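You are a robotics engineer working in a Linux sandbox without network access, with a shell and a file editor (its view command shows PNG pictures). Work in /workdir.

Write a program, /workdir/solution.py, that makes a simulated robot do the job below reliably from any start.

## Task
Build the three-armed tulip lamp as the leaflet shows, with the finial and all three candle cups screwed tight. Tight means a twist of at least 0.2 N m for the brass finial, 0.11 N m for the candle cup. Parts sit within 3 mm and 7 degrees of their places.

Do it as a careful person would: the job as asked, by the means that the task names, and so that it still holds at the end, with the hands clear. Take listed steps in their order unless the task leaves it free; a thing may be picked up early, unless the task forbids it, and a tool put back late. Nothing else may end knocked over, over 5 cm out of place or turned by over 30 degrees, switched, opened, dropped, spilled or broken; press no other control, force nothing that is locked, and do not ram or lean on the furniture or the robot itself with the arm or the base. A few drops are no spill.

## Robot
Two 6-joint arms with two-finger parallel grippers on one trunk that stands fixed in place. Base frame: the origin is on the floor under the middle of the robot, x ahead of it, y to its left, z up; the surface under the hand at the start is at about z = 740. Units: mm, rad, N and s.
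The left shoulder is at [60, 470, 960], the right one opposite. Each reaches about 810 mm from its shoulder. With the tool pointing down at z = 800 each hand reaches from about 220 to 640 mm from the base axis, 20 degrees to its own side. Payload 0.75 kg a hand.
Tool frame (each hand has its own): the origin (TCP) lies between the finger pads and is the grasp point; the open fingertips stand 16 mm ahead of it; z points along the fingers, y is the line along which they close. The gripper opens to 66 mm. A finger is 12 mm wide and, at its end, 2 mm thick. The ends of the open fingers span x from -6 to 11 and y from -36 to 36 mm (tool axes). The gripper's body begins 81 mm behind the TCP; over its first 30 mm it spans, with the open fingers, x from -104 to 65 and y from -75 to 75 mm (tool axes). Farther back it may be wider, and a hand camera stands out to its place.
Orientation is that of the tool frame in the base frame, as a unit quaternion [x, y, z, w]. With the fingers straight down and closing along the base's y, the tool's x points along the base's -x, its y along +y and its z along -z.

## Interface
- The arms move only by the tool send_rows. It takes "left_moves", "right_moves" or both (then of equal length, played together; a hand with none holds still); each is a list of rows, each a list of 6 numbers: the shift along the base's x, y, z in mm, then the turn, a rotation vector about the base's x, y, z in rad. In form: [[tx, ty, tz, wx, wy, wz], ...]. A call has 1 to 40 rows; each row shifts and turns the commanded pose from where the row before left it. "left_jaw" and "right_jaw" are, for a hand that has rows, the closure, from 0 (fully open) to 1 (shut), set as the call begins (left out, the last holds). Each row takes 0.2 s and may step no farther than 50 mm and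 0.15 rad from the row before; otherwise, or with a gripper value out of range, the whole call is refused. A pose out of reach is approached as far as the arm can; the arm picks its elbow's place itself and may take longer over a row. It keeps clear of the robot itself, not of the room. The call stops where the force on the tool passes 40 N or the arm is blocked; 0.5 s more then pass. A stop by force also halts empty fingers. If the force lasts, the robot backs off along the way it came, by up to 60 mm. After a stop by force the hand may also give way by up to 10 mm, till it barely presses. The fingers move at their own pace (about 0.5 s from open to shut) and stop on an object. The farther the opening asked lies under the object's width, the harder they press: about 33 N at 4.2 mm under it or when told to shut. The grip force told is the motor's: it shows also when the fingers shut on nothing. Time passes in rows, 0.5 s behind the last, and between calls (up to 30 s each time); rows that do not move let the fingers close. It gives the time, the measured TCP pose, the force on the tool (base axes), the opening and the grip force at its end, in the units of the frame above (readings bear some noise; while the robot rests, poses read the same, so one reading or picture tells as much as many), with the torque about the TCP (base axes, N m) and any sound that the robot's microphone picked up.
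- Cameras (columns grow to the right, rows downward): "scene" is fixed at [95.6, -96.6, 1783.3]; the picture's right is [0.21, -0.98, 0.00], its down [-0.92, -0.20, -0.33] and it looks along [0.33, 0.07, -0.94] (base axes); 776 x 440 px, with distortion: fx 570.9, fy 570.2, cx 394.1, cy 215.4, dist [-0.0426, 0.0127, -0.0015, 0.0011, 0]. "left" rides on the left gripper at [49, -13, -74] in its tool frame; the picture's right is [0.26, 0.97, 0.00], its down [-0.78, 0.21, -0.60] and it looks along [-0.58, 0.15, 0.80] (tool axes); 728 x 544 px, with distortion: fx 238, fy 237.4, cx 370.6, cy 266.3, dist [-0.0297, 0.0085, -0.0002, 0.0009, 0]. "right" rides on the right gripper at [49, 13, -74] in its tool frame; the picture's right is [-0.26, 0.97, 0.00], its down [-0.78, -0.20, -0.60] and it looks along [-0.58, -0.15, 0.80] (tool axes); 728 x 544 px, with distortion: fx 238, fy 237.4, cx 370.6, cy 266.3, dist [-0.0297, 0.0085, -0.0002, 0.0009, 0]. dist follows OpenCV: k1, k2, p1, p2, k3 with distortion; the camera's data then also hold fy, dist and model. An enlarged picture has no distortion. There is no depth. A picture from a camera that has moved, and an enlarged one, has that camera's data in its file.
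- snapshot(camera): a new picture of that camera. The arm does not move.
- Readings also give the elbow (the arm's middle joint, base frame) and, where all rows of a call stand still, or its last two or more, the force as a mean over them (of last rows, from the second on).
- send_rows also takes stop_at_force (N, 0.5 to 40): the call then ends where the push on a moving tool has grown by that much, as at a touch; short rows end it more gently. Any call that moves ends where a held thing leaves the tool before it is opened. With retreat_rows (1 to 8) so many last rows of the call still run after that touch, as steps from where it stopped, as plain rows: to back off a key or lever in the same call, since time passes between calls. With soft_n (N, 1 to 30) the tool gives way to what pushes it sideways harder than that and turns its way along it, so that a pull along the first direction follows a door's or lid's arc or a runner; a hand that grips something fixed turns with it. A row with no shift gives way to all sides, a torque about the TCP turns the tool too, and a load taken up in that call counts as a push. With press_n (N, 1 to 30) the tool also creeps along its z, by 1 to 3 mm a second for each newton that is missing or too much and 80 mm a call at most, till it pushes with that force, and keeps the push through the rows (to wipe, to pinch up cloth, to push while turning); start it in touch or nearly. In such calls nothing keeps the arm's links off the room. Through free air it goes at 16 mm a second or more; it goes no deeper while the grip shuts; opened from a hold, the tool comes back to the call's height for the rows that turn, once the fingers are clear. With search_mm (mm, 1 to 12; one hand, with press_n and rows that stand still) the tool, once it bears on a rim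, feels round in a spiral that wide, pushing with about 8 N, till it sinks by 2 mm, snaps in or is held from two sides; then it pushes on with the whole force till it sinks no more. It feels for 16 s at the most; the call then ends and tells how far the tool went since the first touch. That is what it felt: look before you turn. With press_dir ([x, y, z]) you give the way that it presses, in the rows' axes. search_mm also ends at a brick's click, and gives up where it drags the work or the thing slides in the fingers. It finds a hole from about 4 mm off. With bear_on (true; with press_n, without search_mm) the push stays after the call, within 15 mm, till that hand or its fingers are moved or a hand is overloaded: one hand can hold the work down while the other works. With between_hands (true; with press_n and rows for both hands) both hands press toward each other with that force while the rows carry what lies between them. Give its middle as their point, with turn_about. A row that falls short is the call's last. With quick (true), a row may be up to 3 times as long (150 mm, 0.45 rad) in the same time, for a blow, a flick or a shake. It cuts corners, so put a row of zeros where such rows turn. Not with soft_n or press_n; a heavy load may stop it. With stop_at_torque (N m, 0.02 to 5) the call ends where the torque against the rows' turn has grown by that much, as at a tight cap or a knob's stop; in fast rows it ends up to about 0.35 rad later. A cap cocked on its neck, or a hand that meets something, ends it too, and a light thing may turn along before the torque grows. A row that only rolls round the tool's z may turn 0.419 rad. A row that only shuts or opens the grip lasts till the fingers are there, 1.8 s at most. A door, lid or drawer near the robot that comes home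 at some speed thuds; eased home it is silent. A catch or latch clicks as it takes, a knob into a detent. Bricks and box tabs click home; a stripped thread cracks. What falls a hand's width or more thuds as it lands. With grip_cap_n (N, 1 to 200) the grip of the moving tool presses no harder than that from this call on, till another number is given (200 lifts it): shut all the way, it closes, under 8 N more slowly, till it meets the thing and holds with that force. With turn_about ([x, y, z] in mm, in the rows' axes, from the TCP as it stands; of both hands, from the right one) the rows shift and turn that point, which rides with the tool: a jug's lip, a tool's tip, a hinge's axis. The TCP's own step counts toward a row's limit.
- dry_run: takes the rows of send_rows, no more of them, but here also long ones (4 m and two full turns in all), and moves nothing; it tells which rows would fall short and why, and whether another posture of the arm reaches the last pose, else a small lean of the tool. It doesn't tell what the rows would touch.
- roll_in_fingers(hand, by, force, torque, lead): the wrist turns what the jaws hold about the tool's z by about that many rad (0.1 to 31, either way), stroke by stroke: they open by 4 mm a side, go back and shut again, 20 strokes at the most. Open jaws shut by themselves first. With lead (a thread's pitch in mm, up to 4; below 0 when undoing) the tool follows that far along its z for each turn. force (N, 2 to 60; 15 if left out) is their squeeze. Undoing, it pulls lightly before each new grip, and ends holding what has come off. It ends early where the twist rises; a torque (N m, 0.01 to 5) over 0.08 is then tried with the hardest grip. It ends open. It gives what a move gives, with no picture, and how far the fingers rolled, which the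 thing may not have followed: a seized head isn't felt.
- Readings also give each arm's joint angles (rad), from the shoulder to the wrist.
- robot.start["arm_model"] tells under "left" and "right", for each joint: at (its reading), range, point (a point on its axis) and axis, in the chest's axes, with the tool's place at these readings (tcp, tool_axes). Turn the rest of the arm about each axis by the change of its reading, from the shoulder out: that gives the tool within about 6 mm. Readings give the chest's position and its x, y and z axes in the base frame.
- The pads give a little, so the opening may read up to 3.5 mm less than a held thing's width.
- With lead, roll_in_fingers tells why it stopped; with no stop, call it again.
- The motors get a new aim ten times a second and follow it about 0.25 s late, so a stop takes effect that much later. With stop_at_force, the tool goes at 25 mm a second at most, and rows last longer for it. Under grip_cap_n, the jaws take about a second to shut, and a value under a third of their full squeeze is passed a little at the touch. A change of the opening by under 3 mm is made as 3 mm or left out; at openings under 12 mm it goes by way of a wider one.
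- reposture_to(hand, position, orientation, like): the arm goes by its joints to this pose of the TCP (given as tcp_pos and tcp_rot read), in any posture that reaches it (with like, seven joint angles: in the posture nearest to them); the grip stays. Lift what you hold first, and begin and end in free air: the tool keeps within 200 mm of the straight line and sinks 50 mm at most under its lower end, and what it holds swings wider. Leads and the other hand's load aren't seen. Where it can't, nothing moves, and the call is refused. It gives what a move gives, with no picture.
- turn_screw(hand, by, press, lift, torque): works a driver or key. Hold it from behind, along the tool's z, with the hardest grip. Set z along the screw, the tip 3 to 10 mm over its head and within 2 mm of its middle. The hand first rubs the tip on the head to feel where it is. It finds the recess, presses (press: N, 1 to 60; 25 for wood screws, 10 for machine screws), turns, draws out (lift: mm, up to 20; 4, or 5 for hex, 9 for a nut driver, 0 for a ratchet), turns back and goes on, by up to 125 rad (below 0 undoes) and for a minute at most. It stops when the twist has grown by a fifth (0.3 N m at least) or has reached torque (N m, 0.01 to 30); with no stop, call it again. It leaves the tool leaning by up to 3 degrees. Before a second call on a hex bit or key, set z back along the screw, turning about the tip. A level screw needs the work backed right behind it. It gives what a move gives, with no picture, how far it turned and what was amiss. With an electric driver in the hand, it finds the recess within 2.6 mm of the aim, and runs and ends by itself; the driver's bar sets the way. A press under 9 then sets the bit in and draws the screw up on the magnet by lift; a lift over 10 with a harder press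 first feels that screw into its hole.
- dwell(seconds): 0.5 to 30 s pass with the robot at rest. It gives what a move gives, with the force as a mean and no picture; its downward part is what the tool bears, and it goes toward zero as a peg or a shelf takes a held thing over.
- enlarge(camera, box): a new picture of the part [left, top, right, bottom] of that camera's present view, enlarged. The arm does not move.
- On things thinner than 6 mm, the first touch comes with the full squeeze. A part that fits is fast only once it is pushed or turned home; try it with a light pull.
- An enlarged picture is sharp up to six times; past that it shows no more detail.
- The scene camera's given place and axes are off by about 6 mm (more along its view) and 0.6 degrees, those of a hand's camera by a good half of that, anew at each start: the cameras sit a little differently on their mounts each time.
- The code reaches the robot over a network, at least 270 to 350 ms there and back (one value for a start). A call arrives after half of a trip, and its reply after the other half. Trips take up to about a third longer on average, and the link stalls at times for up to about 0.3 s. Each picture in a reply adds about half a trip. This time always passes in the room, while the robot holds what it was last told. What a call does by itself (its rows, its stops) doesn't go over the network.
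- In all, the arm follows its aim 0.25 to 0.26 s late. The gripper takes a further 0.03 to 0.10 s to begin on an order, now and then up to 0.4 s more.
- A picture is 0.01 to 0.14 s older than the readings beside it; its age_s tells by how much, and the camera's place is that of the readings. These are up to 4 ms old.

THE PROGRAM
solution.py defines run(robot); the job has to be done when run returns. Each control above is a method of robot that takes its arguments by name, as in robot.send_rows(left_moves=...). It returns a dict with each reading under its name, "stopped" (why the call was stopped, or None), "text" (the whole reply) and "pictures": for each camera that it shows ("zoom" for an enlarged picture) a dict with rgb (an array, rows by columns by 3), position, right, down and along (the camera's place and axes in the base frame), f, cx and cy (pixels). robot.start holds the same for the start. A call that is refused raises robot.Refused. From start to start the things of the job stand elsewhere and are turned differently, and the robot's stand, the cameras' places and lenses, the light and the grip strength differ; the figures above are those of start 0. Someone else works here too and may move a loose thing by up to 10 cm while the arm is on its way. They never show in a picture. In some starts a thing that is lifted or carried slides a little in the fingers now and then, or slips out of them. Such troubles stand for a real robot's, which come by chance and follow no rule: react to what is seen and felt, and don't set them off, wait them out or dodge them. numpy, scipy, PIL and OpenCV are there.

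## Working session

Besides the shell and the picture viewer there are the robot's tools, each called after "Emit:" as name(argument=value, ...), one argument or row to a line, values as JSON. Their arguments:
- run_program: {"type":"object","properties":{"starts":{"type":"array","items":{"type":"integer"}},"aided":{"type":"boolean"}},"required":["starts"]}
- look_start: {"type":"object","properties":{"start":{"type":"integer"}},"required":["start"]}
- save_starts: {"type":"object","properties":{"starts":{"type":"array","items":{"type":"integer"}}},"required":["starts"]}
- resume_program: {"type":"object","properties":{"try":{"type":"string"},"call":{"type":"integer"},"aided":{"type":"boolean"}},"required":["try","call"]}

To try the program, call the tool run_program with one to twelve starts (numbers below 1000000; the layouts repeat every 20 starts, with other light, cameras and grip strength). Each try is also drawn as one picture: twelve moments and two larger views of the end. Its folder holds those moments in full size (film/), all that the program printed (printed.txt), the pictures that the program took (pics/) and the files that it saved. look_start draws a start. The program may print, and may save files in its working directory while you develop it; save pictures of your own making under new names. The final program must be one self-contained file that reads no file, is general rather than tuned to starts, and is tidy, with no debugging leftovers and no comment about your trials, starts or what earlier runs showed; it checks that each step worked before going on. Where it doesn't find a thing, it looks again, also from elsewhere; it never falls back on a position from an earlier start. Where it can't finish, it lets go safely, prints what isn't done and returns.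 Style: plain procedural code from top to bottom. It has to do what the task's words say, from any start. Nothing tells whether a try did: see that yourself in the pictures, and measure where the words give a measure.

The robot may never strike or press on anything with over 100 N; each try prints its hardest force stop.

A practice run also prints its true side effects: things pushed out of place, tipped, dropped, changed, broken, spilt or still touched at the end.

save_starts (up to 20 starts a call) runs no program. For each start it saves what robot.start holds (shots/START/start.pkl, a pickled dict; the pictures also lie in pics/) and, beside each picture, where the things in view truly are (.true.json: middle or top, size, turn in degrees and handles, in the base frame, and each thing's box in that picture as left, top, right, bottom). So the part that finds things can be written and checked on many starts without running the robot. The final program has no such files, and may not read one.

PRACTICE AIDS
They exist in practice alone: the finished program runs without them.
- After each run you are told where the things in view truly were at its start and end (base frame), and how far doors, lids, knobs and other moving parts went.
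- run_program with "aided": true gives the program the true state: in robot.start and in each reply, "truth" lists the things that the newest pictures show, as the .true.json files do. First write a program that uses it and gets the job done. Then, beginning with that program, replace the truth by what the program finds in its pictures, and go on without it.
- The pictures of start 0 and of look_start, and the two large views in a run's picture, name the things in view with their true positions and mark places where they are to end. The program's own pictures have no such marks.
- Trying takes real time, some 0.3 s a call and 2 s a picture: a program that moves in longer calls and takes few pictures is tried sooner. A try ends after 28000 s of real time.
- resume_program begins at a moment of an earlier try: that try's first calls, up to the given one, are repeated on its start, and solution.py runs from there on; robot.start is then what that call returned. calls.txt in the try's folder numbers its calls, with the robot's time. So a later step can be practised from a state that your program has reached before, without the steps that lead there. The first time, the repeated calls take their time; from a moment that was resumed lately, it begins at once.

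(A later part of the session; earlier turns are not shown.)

```bash
cd /workdir && cat t_arm.py && cat src/e_arm.py && cat src/x6.py src/x7.py
```

```text
from rp import *
def state(run,tag):
    f=sorted(glob.glob(rundir(run)+'/state_*%s*.pkl'%tag))[-1]
    w=pickle.load(open(f,'rb')); w.setdefault('leaflet',[]); return w
def tilt_of(way): 
    R=way['pose'][:3,:3]; return int(round(np.degrees(np.arctan2(-R[1,2],-R[2,2])))), int(np.sign(R[0,1]))
ways=[w for w in PARTS['arm']['grips'] if w['cost']>=25 and abs(w['pose'][0,1])>0.9 and abs(tilt_of(w)[0])<=65]
if __name__=='__main__':
  for run in [(26,3),(26,19),(26,18)]:
    w=state(run,'done_finial'); print(run)
    arms=sorted(things_of(w,'loose','arm'),key=lambda t:-t['pose'][0,3])
    for k in (0,2):
      a=arms[k]; a['state']='rack'
      pts=obstacles(w)
      for side in ('left','right'):
        h=w['hands'][side]
        for flip in (0,np.pi):
            g=a['pose']@upright(0,0,0,flip)
            ok=[(tilt_of(y),round(c,1)) for y in ways if np.isfinite(c:=awkwardness(h,g@y['pose'],45,gripper_hulls(y['width'],opening(y)),pts))]
            if ok: print('  rack',g[:2,3].round(),side,round(flip),' '.join('%d/%d:%.0f'%(*t,c) for t,c in ok))
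      a['state']='loose'
    pts=obstacles(w)
    for b in range(3):
      for side in ('left','right'):
        h=w['hands'][side]; g=seat_of(w,'arm',b)
        ok=[(tilt_of(y),round(c,1)) for y in ways if np.isfinite(c:=awkwardness(h,g@y['pose'],45,gripper_hulls(y['width'],opening(y)),pts))]
        print('  seat',round(np.degrees(yaw_of(g))),side,' '.join('%d/%d:%.0f'%(*t,c) for t,c in ok))


# ---------------------------------------------------------------- moving the arms
# Joint vectors q are readings. A hand's error model turns them into the true pose of its tool:
# six joint offsets, a shift of the whole arm, and a small remainder that changes with the posture.

JOINTS = [0, 1, 3, 4, 5, 6]
SCALE = np.array([1, 1, 1, 200, 200, 200.0])


class Trouble(Exception):
    """A step did not work."""


def new_hand(robot, side, slot):
    model, chest = robot.start['arm_model'][side], np.round(robot.start['chest position'])
    rest = pose(model['tcp'] + chest, Rotation.from_matrix(np.transpose(model['tool_axes'])).as_matrix())
    picture = robot.start['pictures'][side]
    gains = colour_balance(picture['rgb'])
    view = view_of(picture, gains)
    told_mount = inv(rest) @ view['told']
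    hand = dict(robot=robot, side=side, slot=slot, rest=rest, at=np.array(model['at'])[JOINTS],
                points=np.array(model['point'])[JOINTS] + chest, axes=unit(np.array(model['axis'])[JOINTS]),
                limits=np.array(model['range'])[JOINTS], error=np.zeros(15), command=rest, way=np.zeros(6),
                friction=np.ones(6), lag_doubt=np.tile(np.diag([0.003 ** 2, 0.2 ** 2]), (6, 1, 1)),
                gains=gains, lens={key: view[key] for key in ('f', 'centre', 'size')},
                told_mount=told_mount, mount=told_mount, held=None, grip=None)
    take_reading(hand, robot.start)
    hand['seen_at'] = hand['q']
    return hand


def forward(hand, q):
    """The tool's pose at these joint angles, and its step for each joint."""
    R, p, axes, points = np.eye(3), np.zeros(3), [], []
    for axis, point, angle in zip(hand['axes'], hand['points'], q - hand['at']):
        axes.append(R @ axis)
        points.append(R @ point + p)
        R = R @ turn(axis * angle)
        p = points[-1] - R @ point
    T = pose(p, R) @ hand['rest']
    return T, np.vstack([np.cross(axes, T[:3, 3] - points).T, np.transpose(axes)])


def inverse(hand, T, q):
    """The joint angles near q that come closest to the pose T, and by how much they miss it."""
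    for _ in range(25):
        at, J = forward(hand, q)
        miss, J = step_between(at, T) * SCALE, J * SCALE[:, None]
        if np.linalg.norm(miss) < 0.01:
            break
        step = np.linalg.solve(J.T @ J + (1 + 3 * np.linalg.norm(miss)) * np.eye(6), J.T @ miss)
        q = q + step * min(1, 0.4 / abs(step).max())
    return q, np.linalg.norm(miss)


def tool_pose(hand, q=None):
    T = forward(hand, (hand['q'] if q is None else q) + hand['error'][:6])[0]
    return nudged(pose(hand['error'][6:9]) @ T, hand['error'][9:])


def joints_for(hand, T, near=None):
    """The readings at which the tool truly has the pose T; None if the arm can't go there with ease."""
    offsets, shift, rest = np.split(hand['error'], [6, 9])
    goal = pose(-shift) @ T @ inv(nudged(pose(), rest))
    wrist = carry(goal, (0, 0, -200)) - hand['points'][1]
    if np.linalg.norm(wrist) > 600:
        return None
    if near is None:
        bearing, sense = np.arctan2(wrist[1], wrist[0]), hand['axes'][0, 2]
        near = np.array([sense * bearing, 0.1, 1.3, 0, 1.5, sense * wrap(bearing - yaw_of(T) + np.pi)])
    q, miss = inverse(hand, goal, near + offsets)
    q = q - offsets
    inside = (q > hand['limits'][:, 0] + 0.04).all() and (q < hand['limits'][:, 1] - 0.04).all()
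    return q if miss < 0.1 and inside and q[2] > 0.45 and q[4] > 0.25 else None


def take_reading(hand, reply):
    side = hand['side']
    read = pose(reply[side + '_tcp_pos'], Rotation.from_quat(reply[side + '_tcp_rot']).as_matrix())
    angles = np.array(reply[side + '_joint angles'])[JOINTS]
    at, J = forward(hand, angles)
    weight = np.repeat([1 / 0.1, 1 / 0.0007], 3)
    A, b = np.vstack([J * weight[:, None], np.eye(6) / 0.0006]), np.r_[step_between(at, read) * weight, np.zeros(6)]
    hand['q'] = angles + np.linalg.lstsq(A, b, rcond=None)[0]
    hand['width'] = reply[side + '_grip_width']
    hand['load'] = reply[side + '_ft_force'][2]
    hand['twist'] = -read[:3, 2] @ reply[side + '_wrist_torque']


def sag_and_band(hand, q):
    """A moving joint trails its command by the sag plus or minus the band of its friction."""
    T, J = forward(hand, q)
    arm = (lever(T[:3, 3], carry(T, (0, 0, -150))) @ J)[2, 1] / 500
    return np.array([0, 6.5 + 32 * arm, -6.5, 0, 0, 0]) / 1000, np.array([3, 5.7 + 16 * abs(arm), 6.7, 2.3, 3.3, 3]) / 1000


def lead(hand, q, way):
    sag, band = sag_and_band(hand, q)
    return sag + way * band * hand['friction']


def rows_to(hand, goal):
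    """Rows that take the command to the goal; they are rounded as the robot rounds them."""
    step = step_between(hand['command'], goal)
    count = int(max(np.linalg.norm(step[:3]) / 48, np.linalg.norm(step[3:]) / 0.145)) + 1
    row = np.r_[(step[:3] / count).round(1), (step[3:] / count).round(4)]
    for _ in range(count):
        hand['command'] = moved(hand['command'], row)
    return [row.tolist()] * count


def forget_command(hand):
    """After a stop the command lies wherever the robot left it; it is found again while moving."""
    hand['command'], hand['way'] = forward(hand, hand['q'])[0], np.zeros(6)
    hand['lag_doubt'][:, 0, 0] += 0.02 ** 2


def send(hand, rows, **options):
    """Plays the rows; tells whether they ran to their end."""
    for k in range(0, len(rows), 40):
        reply = hand['robot'].send_rows(**{hand['side'] + '_moves': rows[k:k + 40]}, **options)
        take_reading(hand, reply)
        if reply['stopped'] or any('out of reach' in key for key in reply):
            forget_command(hand)
            if hand['held'] and 'left the tool' in (reply['stopped'] or ''):
                raise Trouble(f"the {hand['held']['kind']} has slipped out of the fingers")
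            return False
    return True


def learn_lag(hand, goal, travel):
    """Shares what each joint fell short by between a shift of its command and its friction."""
    band, shift = sag_and_band(hand, goal)[1], np.zeros(6)
    for j in np.flatnonzero(abs(hand['way']) == 1):
        doubt, h = hand['lag_doubt'][j], np.array([1, hand['way'][j] * band[j]])
        doubt += np.diag([0.0004 ** 2 + min(0.01 * travel, 0.004) ** 2, 0.01 ** 2])
        short, expected = goal[j] - hand['q'][j], h @ doubt @ h + 0.0005 ** 2
        gain = doubt @ h / max(expected, abs(short) * np.sqrt(expected) / 3)
        shift[j], more = gain * short
        hand['friction'][j] = np.clip(hand['friction'][j] + more, 0.3, 2.5)
        doubt -= np.outer(gain, h @ doubt)
    hand['command'] = moved(hand['command'], -forward(hand, goal)[1] @ shift)


def follow(hand, path, free=True, rest=1):
    """Leads the joints along a path of joint vectors, one a row. In free air it learns their lag.
    Friction alone can stop a stretched arm for a moment, so it tries again from where it stands."""
    for _ in range(3):
        rows, before, start = [], hand['q'], hand['q']
        for q in path:
            hand['way'] = np.where(abs(q - before) > 2e-4, np.sign(q - before), hand['way'] if rows else 0)
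            rows += rows_to(hand, forward(hand, q + lead(hand, q, hand['way']))[0])
            before = q
        if send(hand, rows + [[0.0] * 6] * rest):
            if free:
                learn_lag(hand, before, abs(before - start).max())
            return
        path = path[np.argmin(np.linalg.norm(np.array(path) - hand['q'], axis=1)):]
        path = [q for a, b in zip([hand['q']] + path, path) for q in ((a + b) / 2, b)]
    raise Trouble(f"the {hand['side']} hand is blocked")


def straight(hand, q, T, end, pace):
    """Joint vectors from q to end, which is the pose T, along which the tool goes straight by pace mm a row."""
    A = tool_pose(hand, q)
    count = int(max(1.4 * np.linalg.norm(T[:3, 3] - A[:3, 3]) / pace, 280 * abs(end - q).max() / pace, 18 * abs(end - q)[:3].max() ** 0.5)) + 1
    path = []
    for t in np.arange(1, count) / count:
        t = t * t * (3 - 2 * t)
        guess = q + t * (end - q)
        at = pose(A[:3, 3] + t * (T[:3, 3] - A[:3, 3]), tool_pose(hand, guess)[:3, :3])
        exact = joints_for(hand, at, guess)
        path.append(guess if exact is None else exact)
    return path + [end]


def miss_of(hand, T, point=(0, 0, 0)):
    """How far a point that rides with the tool is from where it would be at the pose T."""
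    return carry(T, point) - carry(tool_pose(hand), point)


def move(hand, T, pace=20.0, free=True):
    """Moves the tool straight to the true pose T nearby; slow moves wait for the arm to come to rest."""
    end = joints_for(hand, T, hand['q'])
    if end is None:
        raise Trouble(f"the {hand['side']} hand can't reach {T[:3, 3].round()}")
    follow(hand, straight(hand, hand['q'], T, end, pace), free, 4 if pace < 6 else 1)


def relax(hand, sink=0.0):
    """Takes the strain off the joints, so that the tool stays put, or bears down a little, when it is shaken."""
    hand['way'] = np.zeros(6)
    send(hand, rows_to(hand, raised(forward(hand, hand['q'] + lead(hand, hand['q'], 0))[0], -sink)) + [[0.0] * 6] * 2)


def close_in(hand, T, within, point=(0, 0, 0)):
    """Comes down to the pose T until a point of the tool ends that near to the line over its place.
    The soft joints are most precise in even steps that all go the same way."""
    for attempt in range(5):
        if attempt:
            move(hand, raised(T, 17), 8)
        for height in (16, 10, 5, 0):
            if -miss_of(hand, T)[2] > height + 2.5:
                move(hand, raised(T, height), 5)
        if np.linalg.norm(miss_of(hand, T, point)[:2]) < within * (1 + 0.25 * attempt):
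            return
    if np.linalg.norm(miss_of(hand, T, point)) > 4:
        raise Trouble(f"the {hand['side']} hand does not get to {T[:3, 3].round()}")


def permitted(hand, T):
    """Whether the robot lets the tool come down to the pose T, which may be too near to its own body."""
    low = joints_for(hand, T)
    high = None if low is None else joints_for(hand, raised(T, 60), low)
    if high is None:
        return False
    path = [hand['command']] + [forward(hand, q)[0] for q in (*np.linspace(hand['q'], high, 4)[1:], low + lead(hand, low, np.sign(low - high)))]
    reply = hand['robot'].dry_run(**{hand['side'] + '_moves': [step_between(A, B).tolist() for A, B in zip(path, path[1:])]})
    return not any('fall short' in key and '4' in value.split('(')[0] for key, value in reply.items())


def roll(hand, angle, rest=1, pace=0.4, **options):
    """Turns the tool about its own axis, clockwise from above; tells whether it turned all the way."""
    count = int(abs(angle) / pace) + 1
    row = np.r_[0, 0, 0, (hand['command'][:3, 2] * angle / count).round(4)]
    for _ in range(count):
        hand['command'] = moved(hand['command'], row)
    return send(hand, [row.tolist()] * count + [[0.0] * 6] * rest, **options)


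def set_jaw(hand, width, squeeze=200):
    send(hand, [[0.0] * 6], grip_cap_n=squeeze, **{hand['side'] + '_jaw': float(np.clip(1 - width / 66, 0, 1))})

import sys as _sys
_DROP = dict(kinds=('arm',), share=1.0, until=None, done=set(), rng=None)
_follow2 = follow
def follow(hand, path, free=True, rest=1):
    held = hand['held']
    if held and held['kind'] in _DROP['kinds'] and len(path) > 12 and _sys._getframe(2).f_code.co_name == 'insert':
        key = (held['kind'], _sys._getframe(2).f_locals['branch'])
        if _DROP['rng'] is None: _DROP['rng'] = np.random.default_rng(int(abs(hand['q']).sum() * 1e6))
        if key not in _DROP['done']:
            _DROP['done'].add(key)
            if _DROP['rng'].random() < _DROP['share'] * (2 if PARTS[held['kind']]['count'] == 1 else 1):
                _follow2(hand, path[:_DROP['rng'].integers(2, len(path))], False, 0)
                _p('DROP', held['kind'], _f(carry(tool_pose(hand) @ held['pose'], PARTS[held['kind']]['middle']), 0))
                set_jaw(hand, 66)
                raise Trouble('dropped ' + held['kind'])
    _follow2(hand, path, free, rest)
_open_places = open_places
def open_places(world):
    places = _open_places(world)
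    return places if not places or places[0][0] != _DROP['until'] else []

import sys as _sys
_DROP = dict(kinds=('arm',), share=1.0, until=None, done=set(), rng=None)
_follow2 = follow
def follow(hand, path, free=True, rest=1):
    held = hand['held']
    if held and held['kind'] in _DROP['kinds'] and len(path) > 12 and _sys._getframe(2).f_code.co_name == 'insert':
        key = (held['kind'], _sys._getframe(2).f_locals['branch'])
        if _DROP['rng'] is None: _DROP['rng'] = np.random.default_rng(int(abs(hand['q']).sum() * 1e6))
        if key not in _DROP['done']:
            _DROP['done'].add(key)
            if _DROP['rng'].random() < _DROP['share'] * (2 if PARTS[held['kind']]['count'] == 1 else 1):
                _follow2(hand, path[:_DROP['rng'].integers(2, len(path))], False, 0)
                _p('DROP', held['kind'], _f(carry(tool_pose(hand) @ held['pose'], PARTS[held['kind']]['middle']), 0))
                set_jaw(hand, 66)
                raise Trouble('dropped ' + held['kind'])
    _follow2(hand, path, free, rest)
_open_places = open_places
def open_places(world):
    places = _open_places(world)
    return places if not places or places[0][0] != _DROP['until'] else []
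_DROP.update(kinds=(), until='pan')
_fetch = fetch
def fetch(world, kind, seat):
    if not things_of(world, 'loose', kind): raise SystemError('all used')
    return _fetch(world, kind, seat)
```

```bash
cd /workdir && cat src/f_see.py
```

```text
# ---------------------------------------------------------------- keeping track of the things
# One Kalman filter holds the errors of both arms and the poses of all things, so that every
# picture places what it shows and calibrates the arm that took it. A thing is 'loose' on the
# table, 'built' into the lamp, or 'held'; the pose of a held thing is given in the tool's frame.
# A part that is taken out of its rack leaves a thing in the state 'rack' behind.

ARM_SPREAD = np.array([0.012, 0.015, 0.015, 0.05, 0.06, 0.07, 15, 15, 15, 0.8, 0.8, 0.8, 0.003, 0.003, 0.003])
PLATFORM = ((-200, -620, 700), (170, 620, 826))
WORK_AREA = np.array([(180, -760), (760, 520)])


def new_world(robot):
    hands = {side: new_hand(robot, side, slice(15 * i, 15 * i + 15)) for i, side in enumerate(('left', 'right'))}
    doubt = np.diag(np.tile(ARM_SPREAD, 2) ** 2)
    for hand in hands.values():
        G = np.zeros((3, 30))
        G[:, hand['slot']] = error_steps(hand)[:3]
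        doubt -= doubt @ G.T @ np.linalg.solve(G @ doubt @ G.T + 6 ** 2 * np.eye(3), G @ doubt)
    return dict(hands=hands, doubt=doubt, things=[], leaflet=[], site=None, turn='right', shifts=0)


def error_steps(hand):
    """How each of the arm's errors moves its tool."""
    T, J = forward(hand, hand['q'] + hand['error'][:6])
    return np.hstack([J, np.eye(6)[:, :3], both(T)])


def camera_pose(hand, tool=None):
    return (tool_pose(hand) if tool is None else tool) @ hand['mount']


def things_of(world, state, kind=None):
    return [thing for thing in world['things'] if thing['state'] == state and kind in (None, thing['kind'])]


def known(world, thing):
    return any(thing is other for other in world['things'])


def standing(world):
    return things_of(world, 'loose') + things_of(world, 'built')


def fallen(T):
    return lean_of(T) > 0.4


def in_rack(thing):
    return thing['kind'] in RACKS and not fallen(thing['pose']) and abs(thing['pose'][2, 3] - RACKS[thing['kind']][0]) < 3.5


def cloud_of(thing):
    return carry(thing['pose'], PARTS[thing['kind']]['cloud'])


def middle_of(thing):
    return carry(thing['pose'], PARTS[thing['kind']]['middle'])


def enter(world, kind, state, T, spread, base=None):
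    """Adds a thing that is known to within spread, either by itself or on a base that it moves with."""
    doubt, n = world['doubt'], len(world['doubt'])
    G = np.zeros((6, n))
    if base is not None:
        G[:, base['slot']] = lever(base['pose'][:3, 3], T[:3, 3])
    world['doubt'] = np.block([[doubt, doubt @ G.T], [G @ doubt, G @ doubt @ G.T + np.diag(np.square(spread))]])
    thing = dict(kind=kind, state=state, pose=T, slot=slice(n, n + 6))
    world['things'].append(thing)
    return thing


def forget(world, thing):
    world['things'] = [other for other in world['things'] if other is not thing]
    gone = thing['slot']
    world['doubt'] = np.delete(np.delete(world['doubt'], gone, 0), gone, 1)
    for other in world['things']:
        if other['slot'].start > gone.start:
            other['slot'] = slice(other['slot'].start - 6, other['slot'].stop - 6)


def loosen(world, things, spread, about):
    """These things may have shifted and turned together about a point, by about spread."""
    G = np.zeros((len(world['doubt']), 6))
    for thing in things:
        G[thing['slot']] = lever(about, thing['pose'][:3, 3])
    world['doubt'] = world['doubt'] + G @ np.diag(np.square(spread)) @ G.T


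def racks(world, kind=None):
    """The corners of the racks' blocks, each with the pose that it stands in."""
    stands = things_of(world, 'rack', kind) + [thing for thing in things_of(world, 'loose', kind) if in_rack(thing)]
    return [(P, thing['pose']) for thing in stands for P in RACKS[thing['kind']][1]]


def scenery(world, hand, tool=None, without=None):
    """Everything that may hide a thing from this hand's camera, in that camera's frame."""
    back, to_tool = inv(camera_pose(hand, tool)), inv(hand['mount'])
    items = finger_items(hand['width'], to_tool)
    items += [(hull(P), 'wood', back @ T) for P, T in racks(world) + [(corners(*PLATFORM), pose())]]
    placed = [(thing, back @ thing['pose']) for thing in standing(world)]
    if hand['held']:
        placed.append((hand['held'], to_tool @ hand['held']['pose']))
    return items + [(s, m, T) for thing, T in placed if thing is not without for s, m, _ in PARTS[thing['kind']]['items']]


def photograph(world, hand, points=None, margin=10.0):
    """A new view: the whole picture, or enlarged around these points of the room."""
    robot, side = hand['robot'], hand['side']
    if points is None:
        picture = robot.snapshot(camera=side)['pictures'][side]
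    else:
        lens, C = hand['lens'], carry(inv(camera_pose(hand)), points)
        uv = np.clip(project(lens, C), 0, lens['size'])
        scale = lens['f'] / max(np.median(C[:, 2]), 40)
        part_of = np.clip(((np.ptp(uv, axis=0) + 2 * margin * scale) / lens['size']).max(), max(0.2, scale / 7), 0.9)
        size = np.rint(part_of * lens['size'])
        corner = np.clip(np.rint((uv.min(0) + uv.max(0) - size) / 2), 0, lens['size'] - size)
        picture = robot.enlarge(camera=side, box=[int(v) for v in np.r_[corner, corner + size]])['pictures']['zoom']
    view = view_of(picture, hand['gains'])
    hand['q'] = inverse(hand, view['told'] @ inv(hand['told_mount']), hand['q'])[0]
    keep = np.exp(-np.linalg.norm((hand['q'] - hand['seen_at']) * (1, 1, 1, 0.5, 0.5, 0.3)))
    hand['seen_at'] = hand['q']
    rest = slice(hand['slot'].start + 9, hand['slot'].stop)
    hand['error'][9:] *= keep
    world['doubt'][rest] *= keep
    world['doubt'][:, rest] *= keep
    world['doubt'][rest, rest] += (1 - keep ** 2) * np.diag(ARM_SPREAD[9:] ** 2)
    return view


def find_mount(hand, views):
    """The camera's true place on the gripper, from where it sees the fingers."""
    told, doubt = inv(hand['told_mount']), np.diag(np.square([3, 3, 4.5, 0.007, 0.007, 0.007]))
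    results = [refine(view, finger_items(hand['width']), told, (), told, doubt, (16, 12, 8, 6, 4, 2, 1.3, 1)) for view in views]
    hand['mount'] = inv(max(results, key=lambda result: result['share'])['pose'])


def find_leaflet(view, camera):
    """Points on the leaflet, a white board that leans back from its lower edge on the table; none if it is not seen."""
    X = np.stack(np.meshgrid(np.arange(440, 800, 4.0), np.arange(-400, 560, 4.0), TABLE), -1)[:, :, 0]
    uv = project(view, carry(inv(camera), X))
    white = ((sample(likeness(view, 'wax'), uv) > 0.6) & in_picture(view, uv)).astype(np.uint8)
    board = cv2.morphologyEx(cv2.morphologyEx(white, cv2.MORPH_CLOSE, np.ones((3, 3))), cv2.MORPH_OPEN, np.ones((9, 3)))
    table = sample(is_table(view['image']).astype(np.float32), uv)
    edge = X[:, 4:-1][(board[:, 5:] > board[:, 4:-1]) & (table[:, :-5] + table[:, 2:-3] > 0.5)]
    best = (25, None, None)
    for frame in (upright(*at, yaw) for at in edge for yaw in deg(np.arange(-20, 21))):
        P = carry(inv(frame), edge)
        on_line = P[abs(P[:, 0]) < 4, 1]
        if len(on_line) > best[0]:
            best = len(on_line), frame, on_line
    _, frame, on_line = best
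    if frame is None:
        return []
    ends = np.percentile(on_line, [3, 97])
    P = box_cloud((-8, min(ends[0], ends[1] - 430), 0), (-8, max(ends[1], ends[0] + 430), 300), 14)
    return [carry(frame, P + np.outer(P[:, 2], (0.38, 0, 0)))]


def fit_noise(view, T, part):
    """What a fit of a part at the pose T is off by even in a perfect picture."""
    at = carry(T, part['middle'])
    along, distance = unit(at) @ T[:3, :3], np.linalg.norm(at)
    pixel = distance / view['f']
    blur = 0.06 + 0.3 * pixel
    noise = np.diag(np.square([blur] * 3 + [0.005 + 0.7 * blur / part['radius']] * 3))
    noise[:3, :3] += np.outer(along, along) * (distance * (0.002 + (0.02 + 0.9 * pixel) / part['radius'])) ** 2
    return lever(part['middle'], np.zeros(3)) @ noise @ lever(part['middle'], np.zeros(3)).T


def match(world, hand, view, thing):
    """Fits a thing near where it is expected in the view."""
    part, T = PARTS[thing['kind']], thing['pose']
    expected = inv(hand['mount'] if thing['state'] == 'held' else camera_pose(hand)) @ T
    G = np.zeros((6, len(world['doubt'])))
    G[:, thing['slot']] = np.eye(6)
    if thing['state'] != 'held':
        G[:, hand['slot']] = -lever(tool_pose(hand)[:3, 3], T[:3, 3]) @ error_steps(hand)
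    G = both(T).T @ G
    doubt = G @ world['doubt'] @ G.T + fit_noise(view, expected, part)
    result = best_fit(view, part['items'], part['middle'], expected, doubt, scenery(world, hand, without=thing))
    return dict(result, G=G, doubt=doubt)


def learn(world, result):
    hold = np.linalg.inv(result['doubt'])
    spread = world['doubt'] @ result['G'].T
    change = spread @ hold @ result['step']
    world['doubt'] -= spread @ (hold - hold @ np.linalg.solve(result['information'] + hold, hold)) @ spread.T
    world['doubt'] = (world['doubt'] + world['doubt'].T) / 2
    for hand in world['hands'].values():
        hand['error'] += change[hand['slot']]
    for thing in world['things']:
        thing['pose'] = moved(thing['pose'], change[thing['slot']])


def observe(world, hand, view, thing, least=0.4):
    """Looks for a thing where it is expected and learns from it; tells whether it is there."""
    result = match(world, hand, view, thing)
    found = result['count'] >= 30 and result['share'] >= least and result['surprise'] < 6
    if found:
        learn(world, result)
    return found


def observe_moved(world, hand, view, thing, along, spread, about, least=0.35):
    """Like observe, for a thing that has most likely stayed put but may have moved by spread, along with others."""
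    before, still = world['doubt'], match(world, hand, view, thing)
    loosen(world, along, spread, about)
    result = match(world, hand, view, thing)
    if result['share'] < still['share'] + 0.03 + 0.03 * result['surprise'] and still['surprise'] < 3.5:
        world['doubt'], result = before, still
    if result['count'] < 30 or result['share'] < least or result['surprise'] > 6:
        world['doubt'] = before
        return False
    learn(world, result)
    return True


def visible(world, hand, view, thing, tool=None):
    """The share of a thing's outline that is neither hidden nor outside the picture."""
    items, T = PARTS[thing['kind']]['items'], inv(camera_pose(hand, tool)) @ thing['pose']
    if carry(T, PARTS[thing['kind']]['middle'])[2] < 40:
        return 0.0
    seen = sum(len(X) for _, X, _, _ in drawn(view, items, T, scenery(world, hand, tool, thing)))
    return seen and seen / sum(len(X) for _, X, _, _ in drawn(dict(view, f=1.0, centre=view['size'] / 2), items, T))


def review(world, hand, view):
    """Checks the things nearby against a whole picture, and forgets loose ones that are gone."""
    eye = camera_pose(hand)[:3, 3]
    for thing in sorted(standing(world), key=lambda thing: np.linalg.norm(middle_of(thing) - eye)):
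        if np.linalg.norm(middle_of(thing) - eye) < 380 and visible(world, hand, view, thing) > 0.7:
            if not observe(world, hand, view, thing, 0.3) and thing['state'] == 'loose':
                forget(world, thing)


def missing(world, kind):
    return PARTS[kind]['count'] - sum(thing['kind'] == kind and thing['state'] != 'rack' for thing in world['things'])


def resting(kind, R=np.eye(3)):
    """The pose of a part that rests on the table, turned by R, with its middle over the origin."""
    part = PARTS[kind]
    return pose(np.r_[-(R @ part['middle'])[:2], TABLE - (part['cloud'] @ R[2]).min()], R)


def loose_spread(kind, T, propped=False):
    """How well the pose T of a loose part is known from a rough guess; a propped part rests on something else."""
    rise, lean = (7, 0.16) if propped else (1.5, 0.05) if fallen(T) else (0.5, 0.02) if kind in RACKS else (0.1, 0.002)
    return 20, 20, rise, lean, lean, 0.2 if fallen(T) or PARTS[kind]['period'] else 0.001


def guesses(world, hand, view, kind, stance, way):
    """Poses of a part that rests in this stance near where a line of sight points, each after its score."""
    part, camera, others = PARTS[kind], camera_pose(hand), scenery(world, hand)
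    way, centre = camera[:3, :3] @ way, carry(stance, part['middle'])
    distance = (centre[2] - camera[2, 3]) / min(way[2], -0.01)
    at = camera[:3, 3] + distance * way
    if way[2] > -0.55 or distance > 420 or (at[:2] < WORK_AREA[0]).any() or (at[:2] > WORK_AREA[1]).any():
        return []
    radius = np.linalg.norm((carry(stance, part['cloud']) - centre)[:, :2], axis=1).max()
    out = []
    for yaw in np.arange(0, (part['period'] or 0.1) if abs(stance[2, 2]) > 0.99 else 2 * np.pi, deg(15)):
        T = inv(camera) @ upright(*at, yaw) @ pose(-centre) @ stance
        for score, T in slide(view, part['items'], T, others, (12 + radius) * view['f'] / distance):
            middle = carry(camera @ T, part['middle']) - camera[:3, 3]
            middle = camera[:3, 3] + middle * (at[2] - camera[2, 3]) / middle[2]
            out.append((score, kind, upright(*middle, yaw) @ pose(-centre) @ stance))
    return [guess for guess in sorted(out, key=lambda guess: -guess[0])[:2] if guess[0] > 0.4 and vacant(world, *guess[1:])]


def stances(world, kind):
    """The ways in which a loose part may rest; once the work has begun, it may also have fallen over."""
    usual = pose((0, 0, RACKS[kind][0])) if kind in RACKS else resting(kind)
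    return [usual] + [resting(kind, R) for R in PARTS[kind]['falls'] if world['site']]


def confirm(world, hand, view, candidates):
    """Tries candidates against an enlarged picture. The best is a new thing, which it gives, if it fits well and is in plain view."""
    plausible, props = [], [False, True] if world['site'] else [False]
    for _, kind, T in candidates:
        thing = enter(world, kind, 'loose', T, loose_spread(kind, T, props[-1]))
        result = match(world, hand, view, thing)
        if result['share'] > 0.3:
            middle = middle_of(thing)
            plausible.append(dict(kind=kind, pose=upright(*middle, T[2, :3] @ result['step'][3:]) @ pose(-middle) @ T,
                                  plain=visible(world, hand, view, thing) > 0.6))
        forget(world, thing)
    if not any(guess['plain'] for guess in plausible):
        return None
    close, best = photograph(world, hand, np.vstack([cloud_of(guess) for guess in plausible]), 20), (0.43, dict(plain=False), None, None)
    for guess, propped in product(plausible, props):
        kind, T = guess['kind'], guess['pose']
        thing = enter(world, kind, 'loose', T, loose_spread(kind, T, propped))
        result = match(world, hand, close, thing)
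        forget(world, thing)
        score, at = result['share'] - 0.04 * fallen(T) - 0.07 * propped, camera_pose(hand) @ result['pose']
        if result['surprise'] < 5 and result['count'] >= 60 and score > best[0] and vacant(world, kind, at):
            best = score, guess, propped, result
    _, guess, propped, result = best
    if not guess['plain']:
        return None
    thing = enter(world, guess['kind'], 'loose', guess['pose'], loose_spread(guess['kind'], guess['pose'], propped))
    learn(world, result)
    return thing


def search(world, hand, view, kinds):
    """Looks in a whole picture for missing parts, wherever their colour shows and no known thing explains it."""
    for material in dict.fromkeys(PARTS[kind]['material'] for kind in kinds if missing(world, kind)):
        like = cv2.GaussianBlur(likeness(view, material), (0, 0), 4)
        seeds = np.argwhere((like == ndimage.maximum_filter(like, 25)) & (like > 0.4))
        mass = cv2.GaussianBlur(like, (0, 0), 15)
        used, tried = [], []
        for seed in seeds[np.argsort(-mass[tuple(seeds.T)])]:
            way = unit(ray(view, seed[::-1]))
            if any(np.linalg.norm(seed - other) < 14 for other in used):
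                continue
            used.append(seed)
            known_items = [item for item in scenery(world, hand) if not world['site'] or item[1] in (material, 'black')]
            if blocked(np.zeros((1, 3)), way[None], solids_of(known_items), 5, 600, 0)[0]:
                continue
            candidates = [guess for kind in kinds if PARTS[kind]['material'] == material and missing(world, kind)
                          for stance in stances(world, kind) for guess in guesses(world, hand, view, kind, stance, way)]
            candidates = [(score, kind, T) for score, kind, T in sorted(candidates, key=lambda guess: -guess[0])[:6 if world['site'] else 3]
                          if not any(kind == k and np.linalg.norm(difference(T, at) * SCALE / (1, 1, 1, 1, 1, 4)) < 8 for _, k, at in tried)]
            tried += candidates
            confirm(world, hand, view, candidates)


def vacant(world, kind, T):
    """Whether there is room for a part at the pose T among the known things; one of another colour may lie under it."""
    middle = carry(T, PARTS[kind]['middle'])
    return all(np.linalg.norm(cloud_of(thing) - middle, axis=1).min() > 14 and np.linalg.norm((middle_of(thing) - middle)[:2]) > 22
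               for thing in standing(world) if thing['pose'][2, 3] < TABLE + 60
               and (PARTS[thing['kind']]['material'] == PARTS[kind]['material'] or not world['site']))
```

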